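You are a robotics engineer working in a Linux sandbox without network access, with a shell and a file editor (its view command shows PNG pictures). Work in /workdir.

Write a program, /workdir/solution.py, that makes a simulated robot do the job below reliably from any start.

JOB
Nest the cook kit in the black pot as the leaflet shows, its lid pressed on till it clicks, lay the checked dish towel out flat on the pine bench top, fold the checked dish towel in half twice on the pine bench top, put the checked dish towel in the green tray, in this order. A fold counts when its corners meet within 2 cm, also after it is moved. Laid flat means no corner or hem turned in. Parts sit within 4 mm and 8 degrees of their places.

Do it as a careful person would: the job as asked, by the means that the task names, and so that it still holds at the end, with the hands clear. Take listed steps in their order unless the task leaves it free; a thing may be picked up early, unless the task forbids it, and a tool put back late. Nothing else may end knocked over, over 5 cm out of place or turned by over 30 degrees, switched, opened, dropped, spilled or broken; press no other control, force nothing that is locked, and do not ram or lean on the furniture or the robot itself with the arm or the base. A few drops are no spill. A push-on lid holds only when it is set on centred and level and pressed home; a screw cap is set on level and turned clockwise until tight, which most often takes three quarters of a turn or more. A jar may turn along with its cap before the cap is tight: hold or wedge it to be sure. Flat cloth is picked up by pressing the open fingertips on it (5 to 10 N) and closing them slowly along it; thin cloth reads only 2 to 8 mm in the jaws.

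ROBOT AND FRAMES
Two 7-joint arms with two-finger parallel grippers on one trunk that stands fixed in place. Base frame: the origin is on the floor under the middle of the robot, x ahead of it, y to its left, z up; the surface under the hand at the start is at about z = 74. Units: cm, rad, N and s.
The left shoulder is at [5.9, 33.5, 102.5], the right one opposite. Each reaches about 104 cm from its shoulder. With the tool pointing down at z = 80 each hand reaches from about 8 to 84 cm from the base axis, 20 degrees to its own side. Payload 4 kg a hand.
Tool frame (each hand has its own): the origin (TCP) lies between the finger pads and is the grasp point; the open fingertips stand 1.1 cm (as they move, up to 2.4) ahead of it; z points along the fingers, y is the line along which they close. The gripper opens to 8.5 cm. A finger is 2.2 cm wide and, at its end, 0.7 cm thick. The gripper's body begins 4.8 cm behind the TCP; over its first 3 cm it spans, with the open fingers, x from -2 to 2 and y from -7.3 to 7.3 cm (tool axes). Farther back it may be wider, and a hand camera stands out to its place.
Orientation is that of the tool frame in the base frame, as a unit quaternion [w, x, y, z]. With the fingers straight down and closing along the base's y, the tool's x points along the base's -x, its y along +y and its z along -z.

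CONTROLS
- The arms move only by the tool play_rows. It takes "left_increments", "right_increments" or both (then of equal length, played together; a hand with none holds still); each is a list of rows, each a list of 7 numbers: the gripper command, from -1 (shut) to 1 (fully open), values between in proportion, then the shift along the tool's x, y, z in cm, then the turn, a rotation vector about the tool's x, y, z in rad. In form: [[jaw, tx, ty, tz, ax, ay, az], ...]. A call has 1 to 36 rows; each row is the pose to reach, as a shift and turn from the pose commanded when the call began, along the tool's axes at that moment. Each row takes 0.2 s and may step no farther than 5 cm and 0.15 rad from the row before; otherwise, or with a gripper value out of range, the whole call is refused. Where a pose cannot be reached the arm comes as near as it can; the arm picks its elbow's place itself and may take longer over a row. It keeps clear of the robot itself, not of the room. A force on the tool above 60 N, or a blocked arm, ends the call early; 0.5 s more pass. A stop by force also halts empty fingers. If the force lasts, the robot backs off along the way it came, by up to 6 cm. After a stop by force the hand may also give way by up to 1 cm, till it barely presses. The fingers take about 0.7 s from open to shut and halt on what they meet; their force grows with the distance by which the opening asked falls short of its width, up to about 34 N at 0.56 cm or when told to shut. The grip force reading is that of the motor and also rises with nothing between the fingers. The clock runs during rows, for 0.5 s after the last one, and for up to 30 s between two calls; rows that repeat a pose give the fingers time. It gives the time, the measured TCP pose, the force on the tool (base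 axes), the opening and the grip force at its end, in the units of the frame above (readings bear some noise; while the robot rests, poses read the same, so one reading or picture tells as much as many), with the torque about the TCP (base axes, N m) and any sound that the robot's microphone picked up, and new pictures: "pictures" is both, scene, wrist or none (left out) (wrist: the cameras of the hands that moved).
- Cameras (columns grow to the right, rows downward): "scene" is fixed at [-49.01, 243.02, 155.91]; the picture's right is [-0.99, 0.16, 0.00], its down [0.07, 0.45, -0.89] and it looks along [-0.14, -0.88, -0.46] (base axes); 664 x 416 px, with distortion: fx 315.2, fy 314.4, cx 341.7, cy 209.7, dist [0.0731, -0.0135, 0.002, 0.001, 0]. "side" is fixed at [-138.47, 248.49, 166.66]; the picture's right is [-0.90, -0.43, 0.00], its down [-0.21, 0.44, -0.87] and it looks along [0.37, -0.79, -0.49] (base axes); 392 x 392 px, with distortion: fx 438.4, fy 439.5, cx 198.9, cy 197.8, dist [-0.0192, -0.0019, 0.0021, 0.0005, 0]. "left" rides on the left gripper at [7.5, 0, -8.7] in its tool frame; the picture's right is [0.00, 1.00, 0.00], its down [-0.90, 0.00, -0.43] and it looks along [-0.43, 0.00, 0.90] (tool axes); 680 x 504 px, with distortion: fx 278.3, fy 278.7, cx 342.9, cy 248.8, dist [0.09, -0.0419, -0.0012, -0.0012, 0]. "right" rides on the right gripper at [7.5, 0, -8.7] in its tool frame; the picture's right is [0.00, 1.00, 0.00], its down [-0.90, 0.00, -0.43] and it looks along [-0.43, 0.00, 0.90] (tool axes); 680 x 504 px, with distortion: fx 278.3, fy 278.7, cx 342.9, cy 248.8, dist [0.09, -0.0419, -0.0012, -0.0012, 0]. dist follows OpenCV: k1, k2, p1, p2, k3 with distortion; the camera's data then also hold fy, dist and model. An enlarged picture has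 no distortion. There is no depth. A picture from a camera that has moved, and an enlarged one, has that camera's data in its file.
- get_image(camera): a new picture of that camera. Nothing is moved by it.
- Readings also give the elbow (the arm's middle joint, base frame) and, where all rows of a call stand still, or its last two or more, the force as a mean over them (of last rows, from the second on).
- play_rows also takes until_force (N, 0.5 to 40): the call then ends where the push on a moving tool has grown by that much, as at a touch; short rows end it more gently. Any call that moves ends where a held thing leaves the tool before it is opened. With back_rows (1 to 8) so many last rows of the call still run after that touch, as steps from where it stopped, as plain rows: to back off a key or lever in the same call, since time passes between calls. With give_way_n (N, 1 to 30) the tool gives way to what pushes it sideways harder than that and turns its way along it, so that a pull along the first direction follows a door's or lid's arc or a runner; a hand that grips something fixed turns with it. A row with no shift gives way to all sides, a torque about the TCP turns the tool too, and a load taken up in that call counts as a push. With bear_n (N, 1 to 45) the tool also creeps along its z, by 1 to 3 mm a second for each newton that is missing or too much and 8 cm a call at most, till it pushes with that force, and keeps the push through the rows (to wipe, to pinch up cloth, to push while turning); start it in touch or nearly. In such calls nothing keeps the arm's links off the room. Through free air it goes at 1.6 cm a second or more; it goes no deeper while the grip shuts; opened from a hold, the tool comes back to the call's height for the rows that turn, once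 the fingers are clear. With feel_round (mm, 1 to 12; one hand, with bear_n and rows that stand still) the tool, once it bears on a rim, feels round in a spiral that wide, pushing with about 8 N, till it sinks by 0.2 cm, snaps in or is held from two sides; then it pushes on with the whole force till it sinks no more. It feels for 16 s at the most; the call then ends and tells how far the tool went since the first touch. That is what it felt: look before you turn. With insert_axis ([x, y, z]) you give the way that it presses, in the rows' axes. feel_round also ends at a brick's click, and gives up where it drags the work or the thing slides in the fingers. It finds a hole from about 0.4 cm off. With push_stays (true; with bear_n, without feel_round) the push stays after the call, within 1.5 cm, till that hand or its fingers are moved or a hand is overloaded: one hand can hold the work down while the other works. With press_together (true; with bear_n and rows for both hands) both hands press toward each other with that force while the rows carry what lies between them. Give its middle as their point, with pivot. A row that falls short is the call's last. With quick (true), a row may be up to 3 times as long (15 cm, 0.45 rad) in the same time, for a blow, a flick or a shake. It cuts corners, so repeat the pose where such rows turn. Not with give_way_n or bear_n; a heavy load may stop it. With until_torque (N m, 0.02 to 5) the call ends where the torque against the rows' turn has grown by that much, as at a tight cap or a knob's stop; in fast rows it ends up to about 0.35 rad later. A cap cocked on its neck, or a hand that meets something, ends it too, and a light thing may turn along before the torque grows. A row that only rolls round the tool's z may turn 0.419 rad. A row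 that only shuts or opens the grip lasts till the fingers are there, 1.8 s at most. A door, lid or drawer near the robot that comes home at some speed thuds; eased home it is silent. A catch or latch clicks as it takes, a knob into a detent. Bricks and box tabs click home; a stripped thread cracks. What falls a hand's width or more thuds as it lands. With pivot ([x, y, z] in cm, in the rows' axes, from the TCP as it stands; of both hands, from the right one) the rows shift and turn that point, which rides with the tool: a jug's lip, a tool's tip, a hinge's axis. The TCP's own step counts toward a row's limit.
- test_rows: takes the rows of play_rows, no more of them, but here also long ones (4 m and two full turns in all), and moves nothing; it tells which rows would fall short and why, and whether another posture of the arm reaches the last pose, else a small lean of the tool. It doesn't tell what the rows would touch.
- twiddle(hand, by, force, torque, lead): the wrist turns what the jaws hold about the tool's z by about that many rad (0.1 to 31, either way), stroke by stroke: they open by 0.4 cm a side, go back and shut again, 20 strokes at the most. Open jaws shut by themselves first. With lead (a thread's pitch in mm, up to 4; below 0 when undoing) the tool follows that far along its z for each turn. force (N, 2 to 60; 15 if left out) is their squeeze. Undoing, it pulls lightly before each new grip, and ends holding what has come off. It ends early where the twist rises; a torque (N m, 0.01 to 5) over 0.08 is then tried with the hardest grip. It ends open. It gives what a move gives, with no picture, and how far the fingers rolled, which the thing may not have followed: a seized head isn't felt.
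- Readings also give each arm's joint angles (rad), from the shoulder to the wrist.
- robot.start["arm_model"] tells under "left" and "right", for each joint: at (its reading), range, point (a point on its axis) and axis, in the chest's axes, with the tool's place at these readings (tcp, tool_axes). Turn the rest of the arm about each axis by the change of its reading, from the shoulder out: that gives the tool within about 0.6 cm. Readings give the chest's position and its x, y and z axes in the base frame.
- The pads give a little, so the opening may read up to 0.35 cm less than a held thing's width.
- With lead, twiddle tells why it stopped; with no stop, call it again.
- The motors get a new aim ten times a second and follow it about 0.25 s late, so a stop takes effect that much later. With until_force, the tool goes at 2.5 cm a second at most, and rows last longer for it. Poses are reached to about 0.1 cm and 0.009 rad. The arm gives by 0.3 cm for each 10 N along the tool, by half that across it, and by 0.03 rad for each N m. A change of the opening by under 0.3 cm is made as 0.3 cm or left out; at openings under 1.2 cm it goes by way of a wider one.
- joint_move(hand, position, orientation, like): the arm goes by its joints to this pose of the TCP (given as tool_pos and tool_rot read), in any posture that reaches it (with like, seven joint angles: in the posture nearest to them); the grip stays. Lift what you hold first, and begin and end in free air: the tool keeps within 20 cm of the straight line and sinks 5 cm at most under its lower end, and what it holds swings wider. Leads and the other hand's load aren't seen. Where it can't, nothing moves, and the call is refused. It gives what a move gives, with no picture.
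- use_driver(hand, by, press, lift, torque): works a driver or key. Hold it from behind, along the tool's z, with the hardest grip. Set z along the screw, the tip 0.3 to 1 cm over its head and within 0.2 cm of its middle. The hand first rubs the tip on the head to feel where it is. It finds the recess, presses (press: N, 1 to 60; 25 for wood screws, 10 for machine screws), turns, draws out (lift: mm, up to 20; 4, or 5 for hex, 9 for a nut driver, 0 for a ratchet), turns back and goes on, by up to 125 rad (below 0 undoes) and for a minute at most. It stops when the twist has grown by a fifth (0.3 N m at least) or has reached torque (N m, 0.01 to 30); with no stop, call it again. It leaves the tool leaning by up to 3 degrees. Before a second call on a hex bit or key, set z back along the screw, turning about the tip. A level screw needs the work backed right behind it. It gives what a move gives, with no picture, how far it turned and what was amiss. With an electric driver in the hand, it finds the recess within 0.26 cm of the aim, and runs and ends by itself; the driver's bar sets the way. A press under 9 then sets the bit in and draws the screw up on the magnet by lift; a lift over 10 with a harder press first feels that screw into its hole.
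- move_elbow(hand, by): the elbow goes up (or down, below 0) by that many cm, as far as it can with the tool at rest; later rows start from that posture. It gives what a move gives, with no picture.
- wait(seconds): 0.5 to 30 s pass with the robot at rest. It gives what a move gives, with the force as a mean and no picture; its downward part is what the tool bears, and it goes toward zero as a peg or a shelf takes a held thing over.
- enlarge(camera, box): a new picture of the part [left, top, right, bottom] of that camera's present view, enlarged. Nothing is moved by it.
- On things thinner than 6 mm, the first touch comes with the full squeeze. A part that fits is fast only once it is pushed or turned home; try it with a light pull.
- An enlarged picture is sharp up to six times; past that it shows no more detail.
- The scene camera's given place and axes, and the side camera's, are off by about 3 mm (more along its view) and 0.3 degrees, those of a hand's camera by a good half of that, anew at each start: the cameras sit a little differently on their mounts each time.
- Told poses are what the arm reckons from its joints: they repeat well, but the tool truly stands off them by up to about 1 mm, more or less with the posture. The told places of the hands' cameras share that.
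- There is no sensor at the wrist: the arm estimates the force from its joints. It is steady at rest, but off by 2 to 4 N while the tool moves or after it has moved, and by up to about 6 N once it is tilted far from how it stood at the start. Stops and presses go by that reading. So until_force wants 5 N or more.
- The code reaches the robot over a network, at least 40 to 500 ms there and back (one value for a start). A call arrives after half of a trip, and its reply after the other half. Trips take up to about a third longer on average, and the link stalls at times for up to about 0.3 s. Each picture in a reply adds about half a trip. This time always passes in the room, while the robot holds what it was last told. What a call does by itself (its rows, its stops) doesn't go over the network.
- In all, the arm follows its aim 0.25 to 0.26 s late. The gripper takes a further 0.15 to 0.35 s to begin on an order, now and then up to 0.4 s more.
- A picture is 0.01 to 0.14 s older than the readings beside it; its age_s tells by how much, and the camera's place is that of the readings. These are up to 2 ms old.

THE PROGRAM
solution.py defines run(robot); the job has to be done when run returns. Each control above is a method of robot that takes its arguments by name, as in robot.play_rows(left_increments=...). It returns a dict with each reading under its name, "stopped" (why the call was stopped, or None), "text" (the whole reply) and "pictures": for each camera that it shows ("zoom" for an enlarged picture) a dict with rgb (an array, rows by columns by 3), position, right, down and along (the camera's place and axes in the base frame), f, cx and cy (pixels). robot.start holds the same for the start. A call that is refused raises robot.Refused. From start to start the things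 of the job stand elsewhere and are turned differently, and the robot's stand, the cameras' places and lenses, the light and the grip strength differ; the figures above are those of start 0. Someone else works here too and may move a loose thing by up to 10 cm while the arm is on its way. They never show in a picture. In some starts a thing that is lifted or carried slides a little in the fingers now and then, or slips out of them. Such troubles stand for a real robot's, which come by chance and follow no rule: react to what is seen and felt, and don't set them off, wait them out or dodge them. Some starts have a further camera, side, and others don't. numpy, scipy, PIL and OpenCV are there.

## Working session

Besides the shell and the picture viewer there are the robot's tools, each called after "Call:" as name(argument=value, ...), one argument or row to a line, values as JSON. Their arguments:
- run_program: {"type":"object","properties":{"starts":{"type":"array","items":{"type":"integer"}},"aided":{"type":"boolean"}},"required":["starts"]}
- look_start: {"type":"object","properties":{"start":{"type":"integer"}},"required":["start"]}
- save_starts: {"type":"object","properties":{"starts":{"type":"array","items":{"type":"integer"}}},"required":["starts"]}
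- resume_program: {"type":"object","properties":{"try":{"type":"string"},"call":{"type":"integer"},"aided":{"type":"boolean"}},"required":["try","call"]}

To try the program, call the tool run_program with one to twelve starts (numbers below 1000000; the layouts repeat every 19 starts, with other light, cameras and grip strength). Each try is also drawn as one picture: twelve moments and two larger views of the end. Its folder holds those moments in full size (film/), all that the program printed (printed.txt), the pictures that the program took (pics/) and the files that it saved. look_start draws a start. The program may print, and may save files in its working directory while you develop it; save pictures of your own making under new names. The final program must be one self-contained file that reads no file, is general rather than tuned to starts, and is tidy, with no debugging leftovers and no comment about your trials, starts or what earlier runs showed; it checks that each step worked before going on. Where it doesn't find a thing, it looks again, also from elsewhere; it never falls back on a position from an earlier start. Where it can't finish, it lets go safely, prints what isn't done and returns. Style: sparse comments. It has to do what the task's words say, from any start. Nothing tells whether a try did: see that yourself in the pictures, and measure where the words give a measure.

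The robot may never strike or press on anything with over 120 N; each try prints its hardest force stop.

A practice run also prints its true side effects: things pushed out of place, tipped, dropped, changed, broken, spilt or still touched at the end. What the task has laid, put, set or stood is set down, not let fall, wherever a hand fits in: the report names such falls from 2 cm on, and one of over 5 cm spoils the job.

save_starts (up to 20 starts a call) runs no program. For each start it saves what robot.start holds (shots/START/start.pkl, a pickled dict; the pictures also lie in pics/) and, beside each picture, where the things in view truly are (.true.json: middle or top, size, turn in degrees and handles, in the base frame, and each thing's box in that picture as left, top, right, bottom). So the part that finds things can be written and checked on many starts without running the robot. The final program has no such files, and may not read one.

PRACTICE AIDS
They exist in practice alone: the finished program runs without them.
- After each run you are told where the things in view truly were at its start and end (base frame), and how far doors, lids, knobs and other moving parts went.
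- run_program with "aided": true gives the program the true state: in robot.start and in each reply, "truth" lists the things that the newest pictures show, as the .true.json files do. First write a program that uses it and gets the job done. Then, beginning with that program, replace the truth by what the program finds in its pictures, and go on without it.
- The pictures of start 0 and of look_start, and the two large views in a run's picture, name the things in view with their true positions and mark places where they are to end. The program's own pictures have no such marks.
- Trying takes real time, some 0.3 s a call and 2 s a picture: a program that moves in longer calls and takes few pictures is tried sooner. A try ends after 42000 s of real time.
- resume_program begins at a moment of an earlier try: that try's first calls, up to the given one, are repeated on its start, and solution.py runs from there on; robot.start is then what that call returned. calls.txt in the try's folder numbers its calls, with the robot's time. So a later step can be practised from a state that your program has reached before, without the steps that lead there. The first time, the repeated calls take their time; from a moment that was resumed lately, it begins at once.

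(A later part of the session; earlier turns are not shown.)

```bash
cd /workdir; for r in runs/037*; do echo == $r; cut -c1-150 $r/log.txt | head -90; done
```

```text
== runs/037_start10
[0 0s p0] {'tilt1': 0.3, 'tilt2': 0.0, 'inset': 4.0, 'ridge': 1.5707963267948966}
[5 20s p2] bench 19.50 1.21 0.98 0.30
[8 27s p3]   tray [49.58, -47.44] [28.85, 21.97] -10.12 true [52.7, -47.8, 74.4] -100.00
[10 29s p4]   tray [48.82, -49.06] [26.08, 21.67] -8.13 true [52.7, -47.8, 74.4] -100.00
[12 31s p5]   tray [49.35, -47.51] [29.3, 21.77] -9.46 true [52.7, -47.8, 74.4] -100.00
[14 34s p6]   tray [52.99, -48.0] [28.83, 28.77] -10.22 true [52.7, -47.8, 74.4] -100.00
[16 35s p7]   tray [52.94, -47.96] [28.98, 28.76] -10.01 true [52.7, -47.8, 74.4] -100.00
[16 35s p7] Traceback (most recent call last):
  File "solution.py", line 1486, in run
    body(SPY[0])
    ~~~~^^^^^^^^
  File "solution.py", line 1514, in body
    b.survey(); t = Towel(a, b); t.park(); b.clear_lane()
                                           ~~~~~~~~~~~~^^
  File "solution.py", line 1154, in clear_lane
    self.home, _ = self.slide_tray(self.place(20, 55), self.aside)
                   ~~~~~~~~~~~~~~~^^^^^^^^^^^^^^^^^^^^^^^^^^^^^^^^
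  File "solution.py", line 1134, in slide_tray
    tray = self.locate_tray(guess)
  File "solution.py", line 1122, in locate_tray
    raise Failed('the tray is not found')
<run_path>.Failed: the tray is not found

== runs/037_start5
[0 0s p0] {'tilt1': 0.3, 'tilt2': 0.65, 'inset': 3.0, 'ridge': 1.5707963267948966}
[5 21s p2] bench 20.00 6.61 1.03 0.36
[8 27s p3]   tray [41.82, -48.38] [28.85, 28.9] 16.86 true [41.6, -48.5, 74.4] -73.00
[11 34s p3]   rim 0.28 31.20
[16 44s p4]   tray [37.1, -61.8] [29.2, 29.0] 0.00 true [37.0, -61.8, 74.4] -90.00
[19 49s p5] state towel 56,-27,0.1 53,-17,0.1 62,0,0.1 63,-17,0.6 0.19 top 7.1 sides 12.4 10.6 20.0 17.3
[19 49s p5]   sees [2.0, 1.0] 2 [0.17, 0.22]
[27 74s p6]   pinched l 0.48/7
[28 78s p6]   pinched l 0.36/36
[35 95s p7] tip towel 38,-18,0.4 32,-1,0.1 36,24,20.7 32,9,1.7 0.32 top 23.6 sides 27.8 18.0 32.3 24.1
[42 114s p8]   pinched r 0.32/4
[43 117s p8]   pinched r 0.24/34
[46 127s p8] span 49.75
[46 127s p8] stretched towel 40,-47,35.5 41,-23,11.9 41,7,32.8 40,-11,11.9 0.12 top 36.3 sides 42.9 33.5 37.1 27.9
[53 144s p9] tips towel 28,-47,6.5 47,-24,1.7 25,6,0.7 47,-12,0.2 0.50 top 7.3 sides 40.7 30.3 37.0 28.7
[53 144s p9]   tips [0.06, 0.16]
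[55 148s p10]   shift [0.0, 0.0] 0.97
[60 159s p10]   pinched l 0.16/36
[62 164s p10]   lay 1 1 36.93
[72 191s p11] state towel 57,-41,1.2 23,-41,0.1 23,2,0.1 57,-1,0.1 0.96 top 1.3 sides 39.7 34.6 42.6 34.3
[72 191s p11]   sees [9.0, 11.0] 98 [0.09, 0.1, 0.11]
[72 191s p11]   faults 1 0 [0.1, 0.11, 0.09, 0.27]
[75 200s p12]   shift [-0.3, -0.15] 0.99
[76 200s p13]   shift [-0.3, -0.45] 0.95
[81 215s p13]   pinched l 0.24/36 r 0.24/15
[84 222s p13]   lay 0 1.00 29.34
[94 250s p14] state towel 62,1,0.3 57,-33,0.3 20,-35,-0.4 20,-0,0.8 0.94 top 1.4 sides 42.4 34.4 37.0 35.2
[94 250s p14]   sees [9.0, 11.0] 92 [0.12, 0.13, 0.13, 0.17]
[94 250s p14]   faults 21 7 [0.27, 0.13, 0.12, 0.17]
[96 256s p15]   shift [-0.15, -0.3] 0.99
[97 256s p16]   shift [-0.3, 0.0] 0.98
[102 272s p16]   pinched l 0.28/15 r 0.04/1
[110 290s p16]   pinched r 0.16/36
[112 295s p16]   lay 0 1.00 29.31
[122 325s p17] state towel 64,3,0.7 58,-32,0.6 21,-33,0.0 21,2,0.7 0.95 top 1.6 sides 43.1 34.7 37.2 35.1
[122 325s p17]   sees [9.0, 11.0] 93 [0.09, 0.11, 0.13, 0.14]
[122 325s p17]   faults 18 6 [0.27, 0.11, 0.09, 0.13]
[124 330s p18]   shift [-0.3, -0.15] 0.97
[125 330s p19]   shift [-0.45, -0.15] 0.98
[130 346s p19]   pinched l 0.00/29 r 0.28/8
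[131 349s p19]   pinched l 0.00/29 r 0.24/26
[139 370s p19]   pinched l 0.16/35
[142 378s p19]   lay 1 1.00 37.29
[152 404s p20] state towel 56,-41,0.8 22,-39,0.1 22,4,0.1 57,3,0.3 0.99 top 0.8 sides 43.3 35.0 43.3 34.9
[152 404s p20]   sees [9.0, 11.0] 99 [0.1, 0.1, 0.11, 0.11]
[152 404s p20]   faults 0 0 [0.11, 0.11, 0.1, 0.1]
[154 409s p21]   shift [-0.15, -0.15] 0.97
[155 409s p22]   shift [-0.3, 0.0] 0.99
[160 426s p22]   pinched l 0.24/14 r 0.24/6
[161 428s p22]   pinched l 0.24/28 r 0.20/30
[164 435s p22]   lay 0 1.00 29.38
[174 467s p23] state towel 20,-34,0.1 21,1,-0.8 64,2,0.7 63,-32,0.6 0.99 top 0.7 sides 42.9 34.8 42.9 34.9
[174 467s p23]   sees [9.0, 11.0] 99 [0.09, 0.11, 0.13, 0.14]
[174 467s p23]   faults 2 1 [0.11, 0.13, 0.09, 0.14]
[176 473s p24]   shift [-0.3, -0.15] 0.99
[177 473s p25]   shift [0.0, -0.3] 0.97
[182 485s p25]   pinched l 0.24/36 r 0.24/36
[186 498s p25] laid towel 48,-39,0.4 31,-8,0.7 31,-6,1.4 48,-38,0.1 0.50 top 2.3 sides 1.3 35.0 1.8 35.1
[192 509s p26] fold1 towel 48,-39,0.4 31,-8,0.7 31,-6,1.3 48,-38,0.1 0.51 top 1.6 sides 1.3 35.1 1.6 35.1
[192 509s p26] RESULT fold1 1.3 1.6 dz 1.2
[192 509s p26]   sees [9.0, 5.0] 45
[194 514s p27]   shift [-0.3, -0.15] 0.93
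[195 514s p28]   shift [-0.3, 0.0] 1.00
[200 532s p28]   pinched l 0.36/36 r 0.36/36
[204 543s p28] laid towel 40,-21,1.5 39,-16,0.7 44,-20,0.1 40,-20,0.4 0.26 top 3.5 sides 1.6 4.7 6.4 3.3
[210 556s p29] fold2 towel 40,-20,1.7 39,-16,0.6 44,-20,0.1 40,-20,0.4 0.27 top 2.5 sides 1.7 4.6 6.3 3.3
[210 556s p29] RESULT fold2 max 6.3 xy [[2.9, -1.3, -0.6], [-0.4, -0.4, -0.3], [-1.6, 3.1, -0.1], [-0.9, -1.3, 1.0]]
[212 560s p30]   tray [37.1, -62.0] [29.2, 29.0] 0.00 true [37.0, -61.8, 74.4] -90.00
[215 567s p30]   rim 0.32 31.00
[220 574s p31]   tray [41.78, -48.43] [28.82, 28.84] 16.77 true [41.5, -48.5, 74.4] -73.00
[220 574s p31]   packet [22.4, 20.05] 126.30
[222 578s p32]   shift [-0.3, -0.6] 0.94
[227 589s p32]   pinched r 0.32/36
[238 615s p33] stow towel 33,-56,1.8 38,-53,0.9 37,-58,0.6 34,-56,0.5 0.23 top 5.1 sides 1.6 5.3 4.3 3.6
[238 615s p33] RESULT stowed max 5.3 xy [[-1.4, -0.3, -0.4], [1.8, -1.9, -0.3], [2.1, 2.4, -0.0], [-2.4, -0.3, 0.9]]
```

```bash
cd /workdir && ls && wc -l src/*.py dev/*.py && cat src/a_core.py
```

```text
all_truth.txt
dev
mk.sh
pics
runs
shots
solution.py
src
start0
v
  289 src/a_core.py
  125 src/b_see.py
  352 src/c_kit.py
  144 src/d_cloth.py
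  133 src/e_hands.py
  114 src/f_bench.py
  290 src/g_towel.py
  241 dev/a_core_old.py
   32 dev/base0.py
   58 dev/dbg.py
   17 dev/keep.py
   13 dev/kitdata.py
    6 dev/lib.py
   15 dev/mont.py
   30 dev/see.py
   14 dev/t.py
   10 dev/t_kit.py
   24 dev/tops.py
    6 dev/truth.py
  159 dev/xlib.py
    7 dev/zooms.py
 2079 total
"""Nest the cook kit, then flatten the dish towel, fold it twice and lay it in the tray."""
from collections import namedtuple
from itertools import permutations

import cv2
import numpy as np
from scipy import ndimage, optimize
from scipy.spatial.transform import Rotation

BENCH = 74.0
HANDS = ('left', 'right')
SIDE = {'left': 1.0, 'right': -1.0}
SHOULDER = {hand: np.array([5.9, 33.5 * SIDE[hand], 102.5]) for hand in HANDS}
WRIST_LENGTH = 31.0
WRIST_RANGE = (25.4, 72.6)
CAMERA_OUT, CAMERA_BACK = 7.5, 8.7
OPEN = 8.5
DOWN = np.diag([-1.0, 1.0, -1.0])


class Failed(Exception):
    """A step cannot be finished."""


# ---------------------------------------------------------------- geometry

def vec(*values):
    return np.array(values, float)


def at(xy, z):
    return vec(xy[0], xy[1], z)


def norm(v):
    return float(np.linalg.norm(v))


def unit(v):
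    return np.asarray(v, float) / max(norm(v), 1e-9)


def heading(angle):
    return vec(np.cos(angle), np.sin(angle))


def angle_of(v):
    return float(np.arctan2(v[1], v[0]))


def across(v):
    return vec(-v[1], v[0])


def wrap(angle, near=0.0, period=2 * np.pi):
    return near + (angle - near + period / 2) % period - period / 2


def tip_ahead(gap):
    """How far the fingertips stand ahead of the TCP at this opening."""
    return np.sqrt(5.75 ** 2 - (gap / 2 - 0.57) ** 2) - 3.32


class Pose(namedtuple('Pose', 'p yaw gap lean', defaults=[(0.0, 0.0)])):
    """TCP place, turn about the vertical, opening, and the way the fingers lean (rad).

    At yaw 0 the fingers close along y and the camera stands out toward -x.
    """

    @property
    def matrix(self):
        tilt = Rotation.from_rotvec([self.lean[1], -self.lean[0], 0.0])
        return (tilt * Rotation.from_euler('z', self.yaw)).as_matrix() @ DOWN

    def but(self, **changes):
        return self._replace(**changes)

    def shifted(self, x=0.0, y=0.0, z=0.0):
        return self.but(p=self.p + vec(x, y, z))

    def blend(self, other, t):
        return Pose(self.p + (other.p - self.p) * t, self.yaw + (other.yaw - self.yaw) * t, other.gap,
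                    np.add(self.lean, np.subtract(other.lean, self.lean) * t))


def easy_yaw(hand, xy):
    """The yaw in the middle of the wrist's range: the camera points away from the shoulder."""
    return angle_of(np.subtract(xy[:2], SHOULDER[hand][:2])) + np.pi * SIDE[hand]


def unwound(hand, pose):
    return pose.but(yaw=wrap(pose.yaw, easy_yaw(hand, pose.p)))


def twist(hand, xy, yaw):
    return abs(wrap(yaw - easy_yaw(hand, xy)))


def wrist_distance(hand, pose):
    return norm(pose.p - pose.matrix[:, 2] * WRIST_LENGTH - SHOULDER[hand])


def within_reach(hand, pose, limit=0.9):
    """The pose with the least further lean that the arm can reach."""
    outward = unit((pose.p - SHOULDER[hand])[:2])
    way = outward if wrist_distance(hand, pose) > WRIST_RANGE[1] else -outward
    for lean in np.arange(0.0, limit, 0.02):
        leaned = pose.but(lean=np.add(pose.lean, way * lean))
        if WRIST_RANGE[0] <= wrist_distance(hand, leaned) <= WRIST_RANGE[1]:
            break
    return leaned


def camera_pose(hand, xy, height, yaw, gap=OPEN):
    """The pose that puts the hand's camera at this place, looking down."""
    pose = Pose(at(xy, height), yaw, gap)
    for _ in range(3):
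        pose = pose.but(p=at(xy, height) - pose.matrix @ vec(CAMERA_OUT, 0.0, -CAMERA_BACK))
        pose = within_reach(hand, pose.but(lean=(0.0, 0.0)))
    return pose


def aimed_pose(hand, target, height, yaw=np.pi):
    """The pose that has this place on the bench in the middle of the camera's free view."""
    xy = vec(*target[:2])
    for _ in range(8):
        pose = camera_pose(hand, xy, height, yaw)
        ray = pose.matrix @ vec(-0.155, 0.0, 1.0)
        xy += 0.5 * (target[:2] - xy - ray[:2] * (BENCH - height) / ray[2])
    return pose


# ---------------------------------------------------------------- pictures

class View:
    """A picture with its camera."""

    def __init__(self, picture, correction=(0.0, 0.0, 0.0)):
        self.rgb = np.asarray(picture['rgb'], np.float32)
        self.origin = np.asarray(picture['position'], float) + correction
        self.axes = np.array([picture['right'], picture['down'], picture['along']], float)
        self.focal = vec(picture['f'], picture.get('fy', picture['f']))
        self.centre = vec(picture['cx'], picture['cy'])
        self.dist = np.asarray(picture.get('dist', np.zeros(5)), float)

    def project(self, points):
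        local = (np.asarray(points, float) - self.origin) @ self.axes.T
        depth = np.maximum(local[..., 2], 1e-3)
        x, y = local[..., 0] / depth, local[..., 1] / depth
        r2 = x * x + y * y
        k1, k2, p1, p2, k3 = self.dist
        radial = 1 + r2 * (k1 + r2 * (k2 + r2 * k3))
        u = x * radial + 2 * p1 * x * y + p2 * (r2 + 2 * x * x)
        v = y * radial + p1 * (r2 + 2 * y * y) + 2 * p2 * x * y
        pixels = np.stack([u, v], -1) * self.focal + self.centre
        pixels[r2 > 2.2] = -1e4
        return pixels

    def sample(self, points):
        """Colours at a 2-D array of points, and which of them the picture holds."""
        pixels = self.project(points).astype(np.float32)
        height, width = self.rgb.shape[:2]
        seen = (pixels >= 1).all(-1) & (pixels[..., 0] < width - 2) & (pixels[..., 1] < height - 2)
        colours = cv2.remap(self.rgb, pixels[..., 0], pixels[..., 1], cv2.INTER_LINEAR,
                            borderMode=cv2.BORDER_REPLICATE)
        return colours, seen

    def past_fingers(self, points, gap=0.0):
        """Which of the points lie in the part of the picture that the fingers leave free."""
        column, row = np.moveaxis((self.project(points) - self.centre) / self.focal, -1, 0)
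        return (row < 0.13) | (row < 0.55) & (abs(column) < 0.04 * (gap - 0.8))


# ---------------------------------------------------------------- the arms

class Arms:
    def __init__(self, robot):
        self.robot = robot
        self.last = robot.start
        self.gap = {hand: OPEN for hand in HANDS}
        self.mount = {hand: np.zeros(3) for hand in HANDS}
        self.sounds = []

    def note(self, reply):
        self.last = reply
        self.sounds += [line for line in reply['text'].splitlines() if line.startswith('heard')]
        return reply['stopped']

    def matrix(self, hand):
        w, x, y, z = self.last[hand + '_tool_rot']
        return Rotation.from_quat([x, y, z, w]).as_matrix()

    def pose(self, hand):
        matrix = self.matrix(hand)
        lean = unit(matrix[:2, 2]) * np.arccos(np.clip(-matrix[2, 2], -1, 1))
        upright = Rotation.from_rotvec([-lean[1], lean[0], 0.0]).as_matrix() @ matrix
        yaw = np.arctan2(-upright[0, 1], upright[1, 1])
        return unwound(hand, Pose(vec(*self.last[hand + '_tool_pos']), yaw, self.gap[hand], lean))

    def width(self, hand):
        return self.last[hand + '_finger_gap']

    def squeeze(self, hand):
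        return self.last[hand + '_grip_force']

    def force(self, hand):
        return vec(*self.last[hand + '_force'])

    def rows(self, hand, poses):
        p, matrix = self.pose(hand).p, self.matrix(hand)
        return [[float(np.clip(2 * pose.gap / OPEN - 1, -1, 1)), *map(float, matrix.T @ (pose.p - p)),
                 *map(float, Rotation.from_matrix(matrix.T @ pose.matrix).as_rotvec())] for pose in poses]

    def paths(self, legs, step, turn_step=0.13):
        """Rows along straight legs, each a {hand: pose}."""
        here = {hand: self.pose(hand) for hand in legs[0]}
        paths = {hand: [] for hand in here}
        for leg in legs:
            leg = {hand: unwound(hand, goal) for hand, goal in leg.items()}
            count = 1
            for hand, goal in leg.items():
                turn = abs(goal.yaw - here[hand].yaw) + norm(np.subtract(goal.lean, here[hand].lean))
                count = max(count, int(np.ceil(max(norm(goal.p - here[hand].p) / step, turn / turn_step))))
            for hand, goal in leg.items():
                paths[hand] += [here[hand].blend(goal, (i + 1) / count) for i in range(count)]
                here[hand] = goal
        return paths

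    def play(self, paths, **options):
        """Run equally long lists of poses; returns why they were stopped, or None."""
        while any(paths.values()):
            paths = self.paths([{hand: path[i] for hand, path in paths.items()}
                                for i in range(len(next(iter(paths.values()))))], 4.9, 0.148)
            part = {hand: path[:21] for hand, path in paths.items()}
            paths = {hand: path[21:] for hand, path in paths.items()}
            stopped = self.note(self.robot.play_rows(
                **{hand + '_increments': self.rows(hand, path) for hand, path in part.items()}, **options))
            self.gap.update({hand: path[-1].gap for hand, path in part.items()})
            if stopped:
                return stopped
            if 'out of reach' in self.last['text'] and any(
                    norm(self.pose(hand).p - path[-1].p) > 1.5 for hand, path in part.items()):
                return 'out of reach'
        return None

    def both(self, *legs, step=4.0, **options):
        return self.play(self.paths(legs, step), **options)

    def move(self, hand, *poses, step=4.0, **options):
        return self.both(*[{hand: pose} for pose in poses], step=step, **options)

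    def jaws(self, hands, gaps, **options):
        rows = [[float(np.clip(2 * gap / OPEN - 1, -1, 1))] + [0.0] * 6 for gap in gaps]
        self.gap.update({hand: gaps[-1] for hand in hands})
        return self.note(self.robot.play_rows(**{hand + '_increments': rows for hand in hands}, **options))

    def travel(self, hand, goal, height, **options):
        """Up to the height, across, and down to the goal."""
        here = self.pose(hand)
        poses = [within_reach(hand, goal.but(p=at(goal.p, max(height, goal.p[2]))))]
        if here.p[2] < height - 0.5:
            poses.insert(0, within_reach(hand, here.but(p=at(here.p, height))))
        if goal.p[2] < height - 0.01:
            poses.append(within_reach(hand, goal))
        return self.move(hand, *poses, **options)

    def settle(self, hand, goal):
        """Take out what a move left over."""
        if norm(goal.p - self.pose(hand).p) > 0.07:
            self.move(hand, goal)

    def pause(self, seconds):
        self.note(self.robot.wait(seconds=seconds))

    def square_up(self, hand, pose):
        """Go to a pose in free air by the joints, with the elbow up and the wrist unwound."""
        pose = unwound(hand, pose)
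        easy = easy_yaw(hand, pose.p)
        like = [-SIDE[hand] * wrap(easy - np.pi), 0.4, 0.0, 1.5, 0.0, 1.3, SIDE[hand] * (easy - pose.yaw)]
        x, y, z, w = map(float, Rotation.from_matrix(pose.matrix).as_quat())
        self.note(self.robot.joint_move(hand=hand, position=pose.p.tolist(), orientation=[w, x, y, z],
                                        like=[float(angle) for angle in like]))

    def look(self, hand, box=None):
        if box is None:
            picture = self.robot.get_image(camera=hand)['pictures'][hand]
        else:
            picture = self.robot.enlarge(camera=hand, box=[int(v) for v in box])['pictures']['zoom']
        return View(picture, self.matrix(hand) @ self.mount[hand])
```

```bash
cd /workdir && cat src/b_see.py src/d_cloth.py
```

```text
class Grid:
    """A square-celled map of a level patch; rows run along x, columns along y."""

    def __init__(self, low, high, cell):
        self.low, self.cell = np.asarray(low, float), cell
        self.shape = tuple(np.ceil((np.asarray(high) - self.low) / cell).astype(int))
        self.xy = self.place(np.moveaxis(np.indices(self.shape), 0, -1))

    def place(self, index):
        return self.low + np.asarray(index) * self.cell

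    def index(self, xy):
        return (np.asarray(xy)[..., :2] - self.low) / self.cell

    def points(self, z):
        return np.dstack([self.xy, np.full(self.shape, z)])

    def read(self, layer, xy):
        index = np.moveaxis(self.index(xy), -1, 0)
        flat = ndimage.map_coordinates(layer.astype(np.float32), index.reshape(2, -1), order=1)
        return flat.reshape(index.shape[1:])

    def peak(self, layer):
        return self.place(np.unravel_index(layer.argmax(), self.shape)), float(layer.max())

    def distance(self, xy):
        return np.linalg.norm(self.xy - xy, axis=-1)

    def disc(self, outer, inner=-1.0):
        """Offsets of a kernel's cells, and weights that average over a ring."""
        reach = int(np.ceil(outer / self.cell)) + 1
        offsets = np.moveaxis(np.mgrid[-reach:reach + 1, -reach:reach + 1], 0, -1) * self.cell
        radius = np.linalg.norm(offsets, axis=-1)
        weight = np.clip(np.minimum(outer - radius, radius - inner) / self.cell + 0.5, 0, 1)
        return offsets, (weight / weight.sum()).astype(np.float32)

    def ring_mean(self, layer, outer, inner=-1.0):
        return correlate(layer, self.disc(outer, inner)[1])


def correlate(layer, kernel):
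    return cv2.filter2D(layer.astype(np.float32), -1, kernel.astype(np.float32), borderType=cv2.BORDER_CONSTANT)


def blur(layer, sigma):
    return cv2.GaussianBlur(layer.astype(np.float32), (0, 0), sigma)


def ramp(value, low, high):
    return np.clip((value - low) / (high - low), 0, 1)


def log_colour(colours):
    return np.log(colours + 14.0)


LIGHT, RED, BLUE = range(3)


def tints(colours, reference):
    """Lightness, redness and blueness against a reference colour."""
    change = log_colour(colours) - reference
    return np.stack([change.mean(-1), change[..., 0] - change[..., 1], change[..., 2] - change[..., 1]], -1)


def pine_colour(view):
    """The colour of the bench top in this picture: the brighter, warmer part of what lies level with it."""
    points = Grid((25, -80), (80, 55), 1.0).points(BENCH)
    colours, seen = view.sample(points)
    colours = log_colour(colours[seen & view.past_fingers(points)])
    warmth = colours[:, 0] - colours[:, 2]
    colours = colours[warmth >= np.percentile(warmth, 30)]
    lightness = colours.mean(1)
    return np.median(colours[lightness >= np.median(lightness)], axis=0)


def edge_field(colours, seen, soft=0.035):
    """Edge direction as a doubled angle, of length near 1 on a clear edge."""
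    smooth = blur(log_colour(colours), 0.8)
    dx, dy = np.gradient(smooth, axis=(0, 1))
    xx, yy, xy = (blur((a * b).mean(-1), 0.8) for a, b in ((dx, dx), (dy, dy), (dx, dy)))
    scale = seen / (xx + yy + soft ** 2)
    return (xx - yy) * scale, 2 * xy * scale


def circle_evidence(grid, colours, seen, radius):
    """For each cell, how much of a circle round it lies on edges that run along it."""
    cosine, sine = edge_field(colours, seen)
    offsets, weight = grid.disc(radius + 0.1, radius - 0.1)
    angle = 2 * np.arctan2(offsets[..., 1], offsets[..., 0])
    return correlate(cosine, weight * np.cos(angle)) + correlate(sine, weight * np.sin(angle))


Circle = namedtuple('Circle', 'centre radius support')


def fit_circle(view, centre, z, radius, reach=0.5, spread=0.0, bright=False):
    """The level circle that best fits the edges (or bright lines) near a guess; support is 0 to 1."""
    spokes = heading(np.linspace(0, 2 * np.pi, 120, endpoint=False)).T
    cell = 0.02
    for span in (reach, 0.12):
        margin = 1.5 * span + spread + 0.4
        radii = np.arange(radius - margin, radius + margin, cell)
        ring = centre + spokes[:, None] * radii[None, :, None]
        colours, seen = view.sample(np.dstack([ring, np.full(ring.shape[:2], z)]))
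        smooth = ndimage.gaussian_filter(log_colour(colours), (0.7, 0.05 / cell, 0), mode=('wrap', 'nearest', 'nearest'))
        if bright:
            light = smooth.mean(-1)
            strength = np.maximum(light - ndimage.grey_opening(light, (1, int(0.4 / cell))), 0) * 6 * seen
        else:
            strength = np.sqrt((np.gradient(smooth, cell, axis=1) ** 2).mean(-1)) * seen
        strength /= strength + 1.2
        steps = np.linspace(-span, span, 25)
        shifts = np.stack(np.meshgrid(steps, steps), -1).reshape(-1, 2)
        best = Circle(centre, radius, -1.0)
        for size in radius + np.arange(-spread, spread + 1e-6, 0.01):
            where = (size + shifts @ spokes.T - radii[0]) / cell
            rays = np.broadcast_to(np.arange(len(spokes)), where.shape)
            scores = ndimage.map_coordinates(strength, [rays, where], order=1).mean(1)
            if scores.max() > best.support:
                best = Circle(centre + shifts[scores.argmax()], size, float(scores.max()))
        centre = best.centre
    return best


# ---------------------------------------------------------------- seeing the towel

PITCH = 3.96
CHECKS = np.array([9, 11])
SIZE = CHECKS * PITCH
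WHITE, PALE, DARK = 0.3, 0.75, 1.04

# A corner: its tip, the directions of its short and its long hem, and how unlike a flat corner it looks.
Corner = namedtuple('Corner', 'tip hems flaw')


def weave(along, over):
    """The towel's blueness at a place measured from a crossing, along and across the dark stripe."""
    pale, dark = (ramp(abs(wrap(distance, 0.0, PITCH)), 0.8, 0.35) for distance in (along, over))
    return WHITE + np.maximum(pale * (PALE - WHITE), dark * (DARK - WHITE))


def widened(grid, mask, radius):
    return ndimage.distance_transform_edt(~mask) * grid.cell <= radius


class Cloth:
    """What a picture shows of the towel, taken as lying on the bench."""

    def __init__(self, view, pine, low, high, gap=OPEN, z=BENCH + 0.3):
        self.grid = grid = Grid(low, high, 0.2)
        points = grid.points(z)
        colours, seen = view.sample(points)
        self.seen = seen & view.past_fingers(points, gap)
        tint = tints(colours, pine)
        self.blue = np.clip(tint[..., BLUE] - tint[..., RED], 0, DARK) * ramp(tint[..., BLUE], -0.1, 0.05) * self.seen
        self.stripes = ndimage.binary_opening((self.blue > 0.55) & (tint[..., BLUE] > 0.3), iterations=1)
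        labels, count = ndimage.label(~widened(grid, ~widened(grid, self.stripes, 2.4), 2.4))
        sizes = np.bincount(labels[self.stripes], minlength=count + 2)[1:]
        self.mask = ndimage.binary_fill_holes(labels == sizes.argmax() + 1)
        self.area = self.mask.sum() * grid.cell ** 2
        self.points = grid.xy[self.mask]

    def best_matches(self, scores, floor, spacing):
        """Places, layer numbers and values of the local best of a stack of score maps."""
        best, which = scores.max(0), scores.argmax(0)
        peaks = (best == ndimage.maximum_filter(best, int(spacing / self.grid.cell))) & (best > floor)
        return zip(self.grid.xy[peaks], which[peaks], best[peaks])

    def crossings(self):
        """Places where two stripes cross flat, and the dark stripe's direction at each."""
        offsets, weight = self.grid.disc(1.7)
        mean = correlate(self.blue, weight)
        spread = np.sqrt(np.maximum(correlate(self.blue ** 2, weight) - mean ** 2, 0.02))
        angles, scores = np.arange(30) * np.pi / 30, []
        for angle in angles:
            pattern = weave(offsets @ heading(angle), offsets @ across(heading(angle)))
            pattern -= (pattern * weight).sum()
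            scores.append(correlate(self.blue, pattern * weight / np.sqrt((pattern ** 2 * weight).sum())) / spread)
        found = list(self.best_matches(np.array(scores) * self.mask, 0.78, 4.6))
        return np.reshape([xy for xy, _, _ in found], (-1, 2)), [heading(angles[k]) for _, k, _ in found]

    def lattice(self):
        """The largest unbroken patch of crossings, as an array of places by column and row (nan: none)."""
        places, ways = self.crossings()
        free, best = set(range(len(places))), {(0, 0): vec(np.nan, np.nan)}
        while free:
            first = free.pop()
            patch, queue = {(0, 0): places[first]}, [((0, 0), ways[first])]
            for cell, way in queue:
                for step in ((1, 0), (-1, 0), (0, 1), (0, -1)):
                    onward = step[0] * way + step[1] * across(way)
                    offsets = places - patch[cell]
                    misses = np.hypot((offsets @ onward - PITCH + 0.3) / 1.1, offsets @ across(onward) / 1.2)
                    k, there = misses.argmin(), (cell[0] + step[0], cell[1] + step[1])
                    if misses[k] < 1 and k in free and there not in patch and abs(ways[k] @ way) > 0.85:
                        free.remove(k)
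                        patch[there] = places[k]
                        queue.append((there, ways[k] * np.sign(ways[k] @ way)))
            best = max(best, patch, key=len)
        cells = np.array(list(best)) - np.min(list(best), axis=0)
        lattice = np.full((*(cells.max(0) + 1), 2), np.nan)
        lattice[tuple(cells.T)] = list(best.values())
        return lattice

    def corners(self):
        """The corners that lie fairly flat with bare bench beside them, best first."""
        offsets, _ = self.grid.disc(5.6)
        shapes, flaws = [], []
        for angle in np.arange(48) * np.pi / 24:
            ways = heading(angle), across(heading(angle))
            a, b = offsets @ ways[0], offsets @ ways[1]
            inside = ramp(np.minimum(a, b) + PITCH / 2, -0.2, 0.2)
            weight = np.maximum(abs(a + 0.1), abs(b + 0.1)) < 2.9
            beside = (abs(np.minimum(a, b) + 3.4) < 0.6) & (np.maximum(a, b) < 3.5)
            weight = weight / weight.sum()
            energy = correlate(self.blue ** 2, weight)
            clutter = correlate(self.stripes | ~self.seen, beside / beside.sum())
            for hems, pattern in ((ways, weave(a, b) * inside), (ways[::-1], weave(b, a) * inside)):
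                error = energy - 2 * correlate(self.blue, weight * pattern) + (weight * pattern ** 2).sum()
                flaws.append(np.sqrt(np.maximum(error, 0)) + clutter)
                shapes.append(hems)
        found = [Corner(xy - PITCH / 2 * (shapes[k][0] + shapes[k][1]), shapes[k], -float(score))
                 for xy, k, score in self.best_matches(-np.array(flaws) - ~self.mask, -0.25, 8.0)]
        return sorted(found, key=lambda corner: corner.flaw)

    def short_stubs(self, lattice):
        """How many stripes end short of where the hem should be."""
        count = 0
        for rows in (lattice, lattice[::-1], lattice.swapaxes(0, 1), lattice.swapaxes(0, 1)[::-1]):
            outer = np.where(np.isnan(rows[0]), 2 * rows[1] - rows[2], rows[0])
            inner = np.where(np.isnan(rows[1]), (outer + rows[2]) / 2, rows[1])
            for end, before in zip(outer[1:-1], inner[1:-1]):
                way = unit(end - before)
                spots = end + 1.4 * way + np.outer([-0.4, 0.0, 0.4], across(way))
                count += not (np.isfinite(spots).all() and self.grid.read(self.blue, spots).max() > 0.5)
        return count

    def shift_from(self, earlier, place):
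        """How far the cloth round this place has moved since an earlier picture, or None if it is unlike."""
        offsets = np.moveaxis(np.mgrid[-30:31, -30:31], 0, -1) * 0.2
        shared = self.grid.read(self.seen, place + offsets) > 0.99
        now = self.grid.read(blur(self.blue, 1.5), place + offsets)[shared]
        before = blur(earlier.blue, 1.0)
        shifts = np.moveaxis(np.mgrid[-8:9, -8:9], 0, -1).reshape(-1, 2) * 0.15
        scores = [np.nan_to_num(np.corrcoef(now, earlier.grid.read(before, place + offsets[shared] - shift))[0, 1])
                  for shift in shifts]
        log('  shift', shifts[np.argmax(scores)], max(scores))
        return shifts[np.argmax(scores)] if max(scores) > 0.6 else None


def sheet_fit(lattice, cell):
    """The place of a lattice cell and the steps along columns and rows there, from the crossings round it."""
    cells = np.argwhere(np.isfinite(lattice[..., 0]))
    weight = np.exp(-np.linalg.norm(cells - cell, axis=1) / 0.8)[:, None]
    terms = np.column_stack([np.ones(len(cells)), cells - cell])
    return np.linalg.lstsq(terms * weight, lattice[tuple(cells.T)] * weight, rcond=None)[0]


def sheet_corners(lattice):
    """Where the corners of a whole lattice belong."""
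    corners = []
    for signs in ((1, 1), (1, -1), (-1, 1), (-1, -1)):
        place, *steps = sheet_fit(lattice, np.where(np.array(signs) > 0, 0, CHECKS - 1))
        hems = tuple(sign * unit(step) for sign, step in zip(signs, steps))
        corners.append(Corner(place - PITCH / 2 * (hems[0] + hems[1]), hems, 0.27))
    return corners
```

```bash
cd /workdir && cat src/e_hands.py src/f_bench.py
```

```text
# ---------------------------------------------------------------- handling cloth

# Two pinches on a level line: its middle, its direction from the right hand to the left, its length,
# and how far the fingers lean back toward cloth that trails behind it.
Line = namedtuple('Line', 'middle angle span tilt', defaults=[0.0])


class Upset(Exception):
    """The cloth has moved, was missed or has slipped."""


def tip_pose(hand, tip, yaw, gap, lean=(0.0, 0.0)):
    """The pose that has the fingertips at this place, leaning further if it must to reach."""
    pose = Pose(tip, yaw, gap, lean)
    for _ in range(2):
        pose = within_reach(hand, pose.but(p=tip - pose.matrix[:, 2] * tip_ahead(gap), lean=lean))
    return pose.but(p=tip - pose.matrix[:, 2] * tip_ahead(gap))


def pinch_pose(hand, place, yaw, gap, obstacles, slack=0.7, lean=0.0):
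    """The nearest pose to this one that keeps both fingertips level on the bench; None if there is none."""
    choices = [(more, turn) for more in np.arange(-12, 13) * 0.05 for turn in np.linspace(-slack, slack, 15)]
    for more, turn in sorted(choices, key=lambda pair: abs(pair[0]) + abs(pair[1])):
        pose = Pose(at(place, BENCH + 0.2), yaw + turn, gap, (lean + more) * heading(yaw + turn))
        pose = pose.but(p=pose.p + vec(0, 0, 1.1 * abs(np.sin(lean + more))) - pose.matrix[:, 2] * tip_ahead(gap))
        if WRIST_RANGE[0] <= wrist_distance(hand, pose) <= WRIST_RANGE[1] and clearance(pose, obstacles) > 0.8:
            return pose
    return None


def least_twisted(hand, angle, stations):
    """This angle or its opposite, whichever winds the wrist less at the stations (place, turn by then)."""
    return min((angle, angle + np.pi), key=lambda yaw: max(twist(hand, xy, yaw + turn) for xy, turn in stations))


class Fingers:
    """Pinches, carries and lays cloth."""

    def __init__(self, arms):
        self.arms = arms

    def tip(self, hand):
        pose = self.arms.pose(hand)
        return pose.p + pose.matrix[:, 2] * tip_ahead(self.arms.width(hand))

    def holding(self, hand):
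        return self.arms.gap[hand] == 0 and self.arms.width(hand) > 0.08

    def stroke(self, hands, gap, press, rows):
        """Open or close steadily with the fingertips pressed on the bench."""
        paths = {}
        for hand in hands:
            here = self.arms.pose(hand)
            paths[hand] = [here.but(p=here.p - here.matrix[:, 2] * (tip_ahead(now) - tip_ahead(here.gap)), gap=now)
                           for now in [*np.linspace(here.gap, gap, rows + 1)[1:], gap]]
        self.arms.play(paths, bear_n=press)
        self.arms.gap.update(dict.fromkeys(hands, gap))

    def pinch(self, poses, press):
        """Press the open fingertips on the cloth and close them along it; returns the hands that hold."""
        arms, hands = self.arms, list(poses)
        arms.both({hand: within_reach(hand, pose.shifted(z=3)) for hand, pose in poses.items()})
        arms.both({hand: pose.shifted(z=0.2) for hand, pose in poses.items()}, step=0.5, until_force=12)
        arms.play({hand: [arms.pose(hand).but(gap=pose.gap)] * 7 for hand, pose in poses.items()}, bear_n=press)
        self.stroke(hands, 0.0, press, 10)
        arms.both({hand: arms.pose(hand).shifted(z=0.4) for hand in hands})
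        for _ in range(3):
            log('  pinched', *['%s %.2f/%.0f' % (hand[0], arms.width(hand), arms.squeeze(hand)) for hand in hands])
            weak = [hand for hand in hands if arms.squeeze(hand) < 15 and self.holding(hand)]
            if not weak:
                break
            arms.jaws(weak, [min(arms.width(hand) for hand in weak) + 0.5, 0.0, 0.0])
        return [hand for hand in hands if self.holding(hand)]

    def spread(self, hands, gap, wipes=None):
        """Let go on the bench, smoothing out what was pinched up, and lift the hands."""
        arms = self.arms
        arms.jaws(hands, [0.0] * 4, bear_n=3)
        self.stroke(hands, gap, 3, 6)
        if wipes:
            arms.both({hand: arms.pose(hand).shifted(*wipes[hand]) for hand in hands}, step=0.5, bear_n=3)
        self.withdraw(hands)

    def withdraw(self, hands, rise=9.0):
        self.arms.both({hand: within_reach(hand, self.arms.pose(hand).shifted(z=rise)) for hand in hands}, step=2.5)

    def line(self):
        left, right = self.tip('left'), self.tip('right')
        return Line((left + right) / 2, wrap(angle_of(left - right), np.pi / 2), norm((left - right)[:2]))

    def check(self, hands, stopped):
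        if not all(self.holding(hand) for hand in hands) or stopped and 'force on the tool changed' not in stopped:
            raise Upset(stopped)

    def lead(self, hand, *tips, turn=0.0, step=4.0):
        """Move one pinch through these places."""
        yaw = self.arms.pose(hand).yaw + turn
        self.check([hand], self.arms.move(hand, *[tip_pose(hand, tip, yaw, 0.0) for tip in tips], step=step))

    def carry(self, *lines, step=3.0, **options):
        """Move both pinches through these lines; the hands turn with the line."""
        here = self.line()
        start = {hand: self.arms.pose(hand) for hand in HANDS}
        turns = {hand: start[hand].yaw - here.angle for hand in HANDS}
        slope = self.tip('left')[2] - here.middle[2]
        paths = {hand: [] for hand in HANDS}
        for goal in lines:
            swing = abs(goal.angle - here.angle)
            length = norm(goal.middle - here.middle) + (swing * here.span + abs(goal.span - here.span)) / 2
            count = int(np.ceil(max((length + abs(slope)) / step, (swing + abs(goal.tilt - here.tilt)) / 0.09, 1)))
            for t in np.arange(1, count + 1) / count:
                middle, angle, span, tilt = (a + (b - a) * t for a, b in zip(here, goal))
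                for hand in HANDS:
                    tip = middle + SIDE[hand] * at(heading(angle) * span / 2, slope * (1 - t))
                    lean = tilt * across(heading(angle)) + self.splay(hand, angle, span)
                    paths[hand].append(tip_pose(hand, tip, angle + turns[hand], 0.0, lean))
            here, slope = goal, 0.0
        stopped = self.arms.play(paths, **options)
        self.check(HANDS, stopped)
        return stopped

    @staticmethod
    def splay(hand, angle, span):
        """The lean that keeps two hands apart when their pinches are close."""
        return -SIDE[hand] * heading(angle) * 0.2 * ramp(span, 24, 19)

    def stretch(self, limit):
        """Draw the hands apart until the cloth between them is taut; returns their distance."""
        if self.carry(self.line()._replace(span=limit), step=0.5, until_force=7):
            self.carry(self.line()._replace(span=self.line().span - 0.9))
        return self.line().span


# ---------------------------------------------------------------- the bench and the tray

TRAY_SIDE, TRAY_RIM, TRAY_FLOOR = 29.0, BENCH + 3.0, BENCH + 0.4
LANE = 54.0

Tray = namedtuple('Tray', 'centre turn')


def find_tray(view, pine):
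    """The green tray's middle and turn, or None if the picture does not show all of it."""
    grid = Grid((5, -105), (95, 10), 0.2)
    points = grid.points(TRAY_RIM)
    colours, seen = view.sample(points)
    tint = tints(colours, pine)
    green = seen & (tint[..., BLUE] < -0.08) & (tint[..., RED] < -0.22)
    labels, _ = ndimage.label(ndimage.binary_opening(green, iterations=3))
    cells = grid.xy[labels == np.bincount(labels[labels > 0], minlength=2)[1:].argmax() + 1]
    if len(cells) * grid.cell ** 2 < 300:
        return None
    centre, sides, degrees = cv2.minAreaRect(cells.astype(np.float32))
    log('  tray', centre, sides, wrap(degrees, 0, 90), 'true', TRUTH.get('camp tray', {}).get('top'), TRUTH.get('camp tray', {}).get('yaw'))
    if max(abs(side - TRAY_SIDE) for side in sides) > 2.2:
        return None
    return Tray(vec(*centre), wrap(np.radians(degrees), 0.0, np.pi / 2))


def darkening(view, pine, grid, axis):
    """The change of lightness across each line of the grid, as a median along the line."""
    colours, seen = view.sample(grid.points(BENCH))
    light = np.where(seen, tints(colours, pine)[..., LIGHT], np.nan)
    change = np.roll(light, -3, axis) - np.roll(light, 3, axis)
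    profile = np.median(np.nan_to_num(change), axis=1 - axis)
    profile[:3] = profile[-3:] = 0
    return ndimage.uniform_filter1d(profile, 3)


class Bench:
    """Knows the free part of the bench top, and slides the tray out of it and back."""

    def __init__(self, arms, pot):
        self.arms, self.pot = arms, pot
        self.pine = {}
        self.home = None

    def place(self, out, right):
        """A place given from the bench's near edge and from the kit board's right edge."""
        return vec(self.edge + out, self.board - right)

    def look(self, hand, target, height, yaw=np.pi):
        self.arms.travel(hand, aimed_pose(hand, target, height, yaw), 92)
        view = self.arms.look(hand)
        self.pine.setdefault(hand, pine_colour(view))
        return view

    def survey(self):
        """Find the bench's near edge and the board's right edge."""
        for target in (vec(38, -14), vec(32, -4), vec(44, -22)):
            view = self.look('right', self.pot * vec(0, 1) + target, 122)
            grid = Grid((10, self.pot[1] - 34), (45, self.pot[1] - 6), 0.25)
            rise = darkening(view, self.pine['right'], grid, 0)
            self.edge = grid.xy[rise.argmax(), 0, 0]
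            grid = Grid((self.edge + 6, self.pot[1] - 26), (self.edge + 34, self.pot[1] + 10), 0.25)
            fall = -darkening(view, self.pine['right'], grid, 1)
            self.board = grid.xy[0, np.argmax(fall > 0.6 * fall.max()) + 2, 1]
            log('bench', self.edge, self.board, rise.max(), fall.max())
            if min(rise.max(), fall.max()) > 0.15:
                return
        raise Failed('the free part of the bench is not found')

    def locate_tray(self, guess):
        for offset in ((0, 0), (0, 0), (0, -12), (8, 10), (-6, 0)):
            view = self.look('right', guess + offset, 120)
            tray = find_tray(view, self.pine['right'])
            if tray and norm(tray.centre - guess - offset) < 5:
                return tray
            guess = tray.centre if tray else guess
        raise Failed('the tray is not found')

    @staticmethod
    def rim_grip(tray, gap):
        """The right hand's pose astride the middle of the tray's left rim."""
        rim = tray.centre + across(heading(tray.turn)) * (TRAY_SIDE / 2 - 0.2)
        return Pose(at(rim, TRAY_RIM - 1.6 + tip_ahead(0.0)), tray.turn + np.pi, gap)

    def slide_tray(self, guess, goal):
        """Take the tray by its rim and slide it to the goal; returns where it stood and where it stands."""
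        arms, first = self.arms, None
        for _ in range(5):
            tray = self.locate_tray(guess)
            first = first or tray
            if norm(tray.centre - goal.centre) < 1.5 and abs(tray.turn - goal.turn) < 0.1:
                return first, tray
            grip, guess = self.rim_grip(tray, 3.5), tray.centre
            arms.travel('right', grip.shifted(z=3), 88)
            if not arms.move('right', grip, step=0.5, until_force=7):
                arms.jaws(['right'], [0.0] * 2)
                log('  rim', arms.width('right'), arms.squeeze('right'))
                if 0.12 < arms.width('right') < 1.0:
                    stages = [Tray(tray.centre + (goal.centre - tray.centre) * vec(min(2 * t, 1), t),
                                   tray.turn + (goal.turn - tray.turn) * t) for t in (0.5, 1.0)]
                    arms.move('right', *[within_reach('right', self.rim_grip(stage, 0.0)) for stage in stages], step=1.5)
                    guess = goal.centre
                arms.jaws(['right'], [2.0] * 2)
            arms.move('right', within_reach('right', arms.pose('right').shifted(z=8)))
        raise Failed('the tray does not slide')

    def clear_lane(self):
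        self.aside = Tray(self.place(TRAY_SIDE / 2 + 2.5, LANE + TRAY_SIDE / 2), 0.0)
        self.home, _ = self.slide_tray(self.place(20, 55), self.aside)

    def return_tray(self):
        return self.slide_tray(self.aside.centre, self.home)[1]
```

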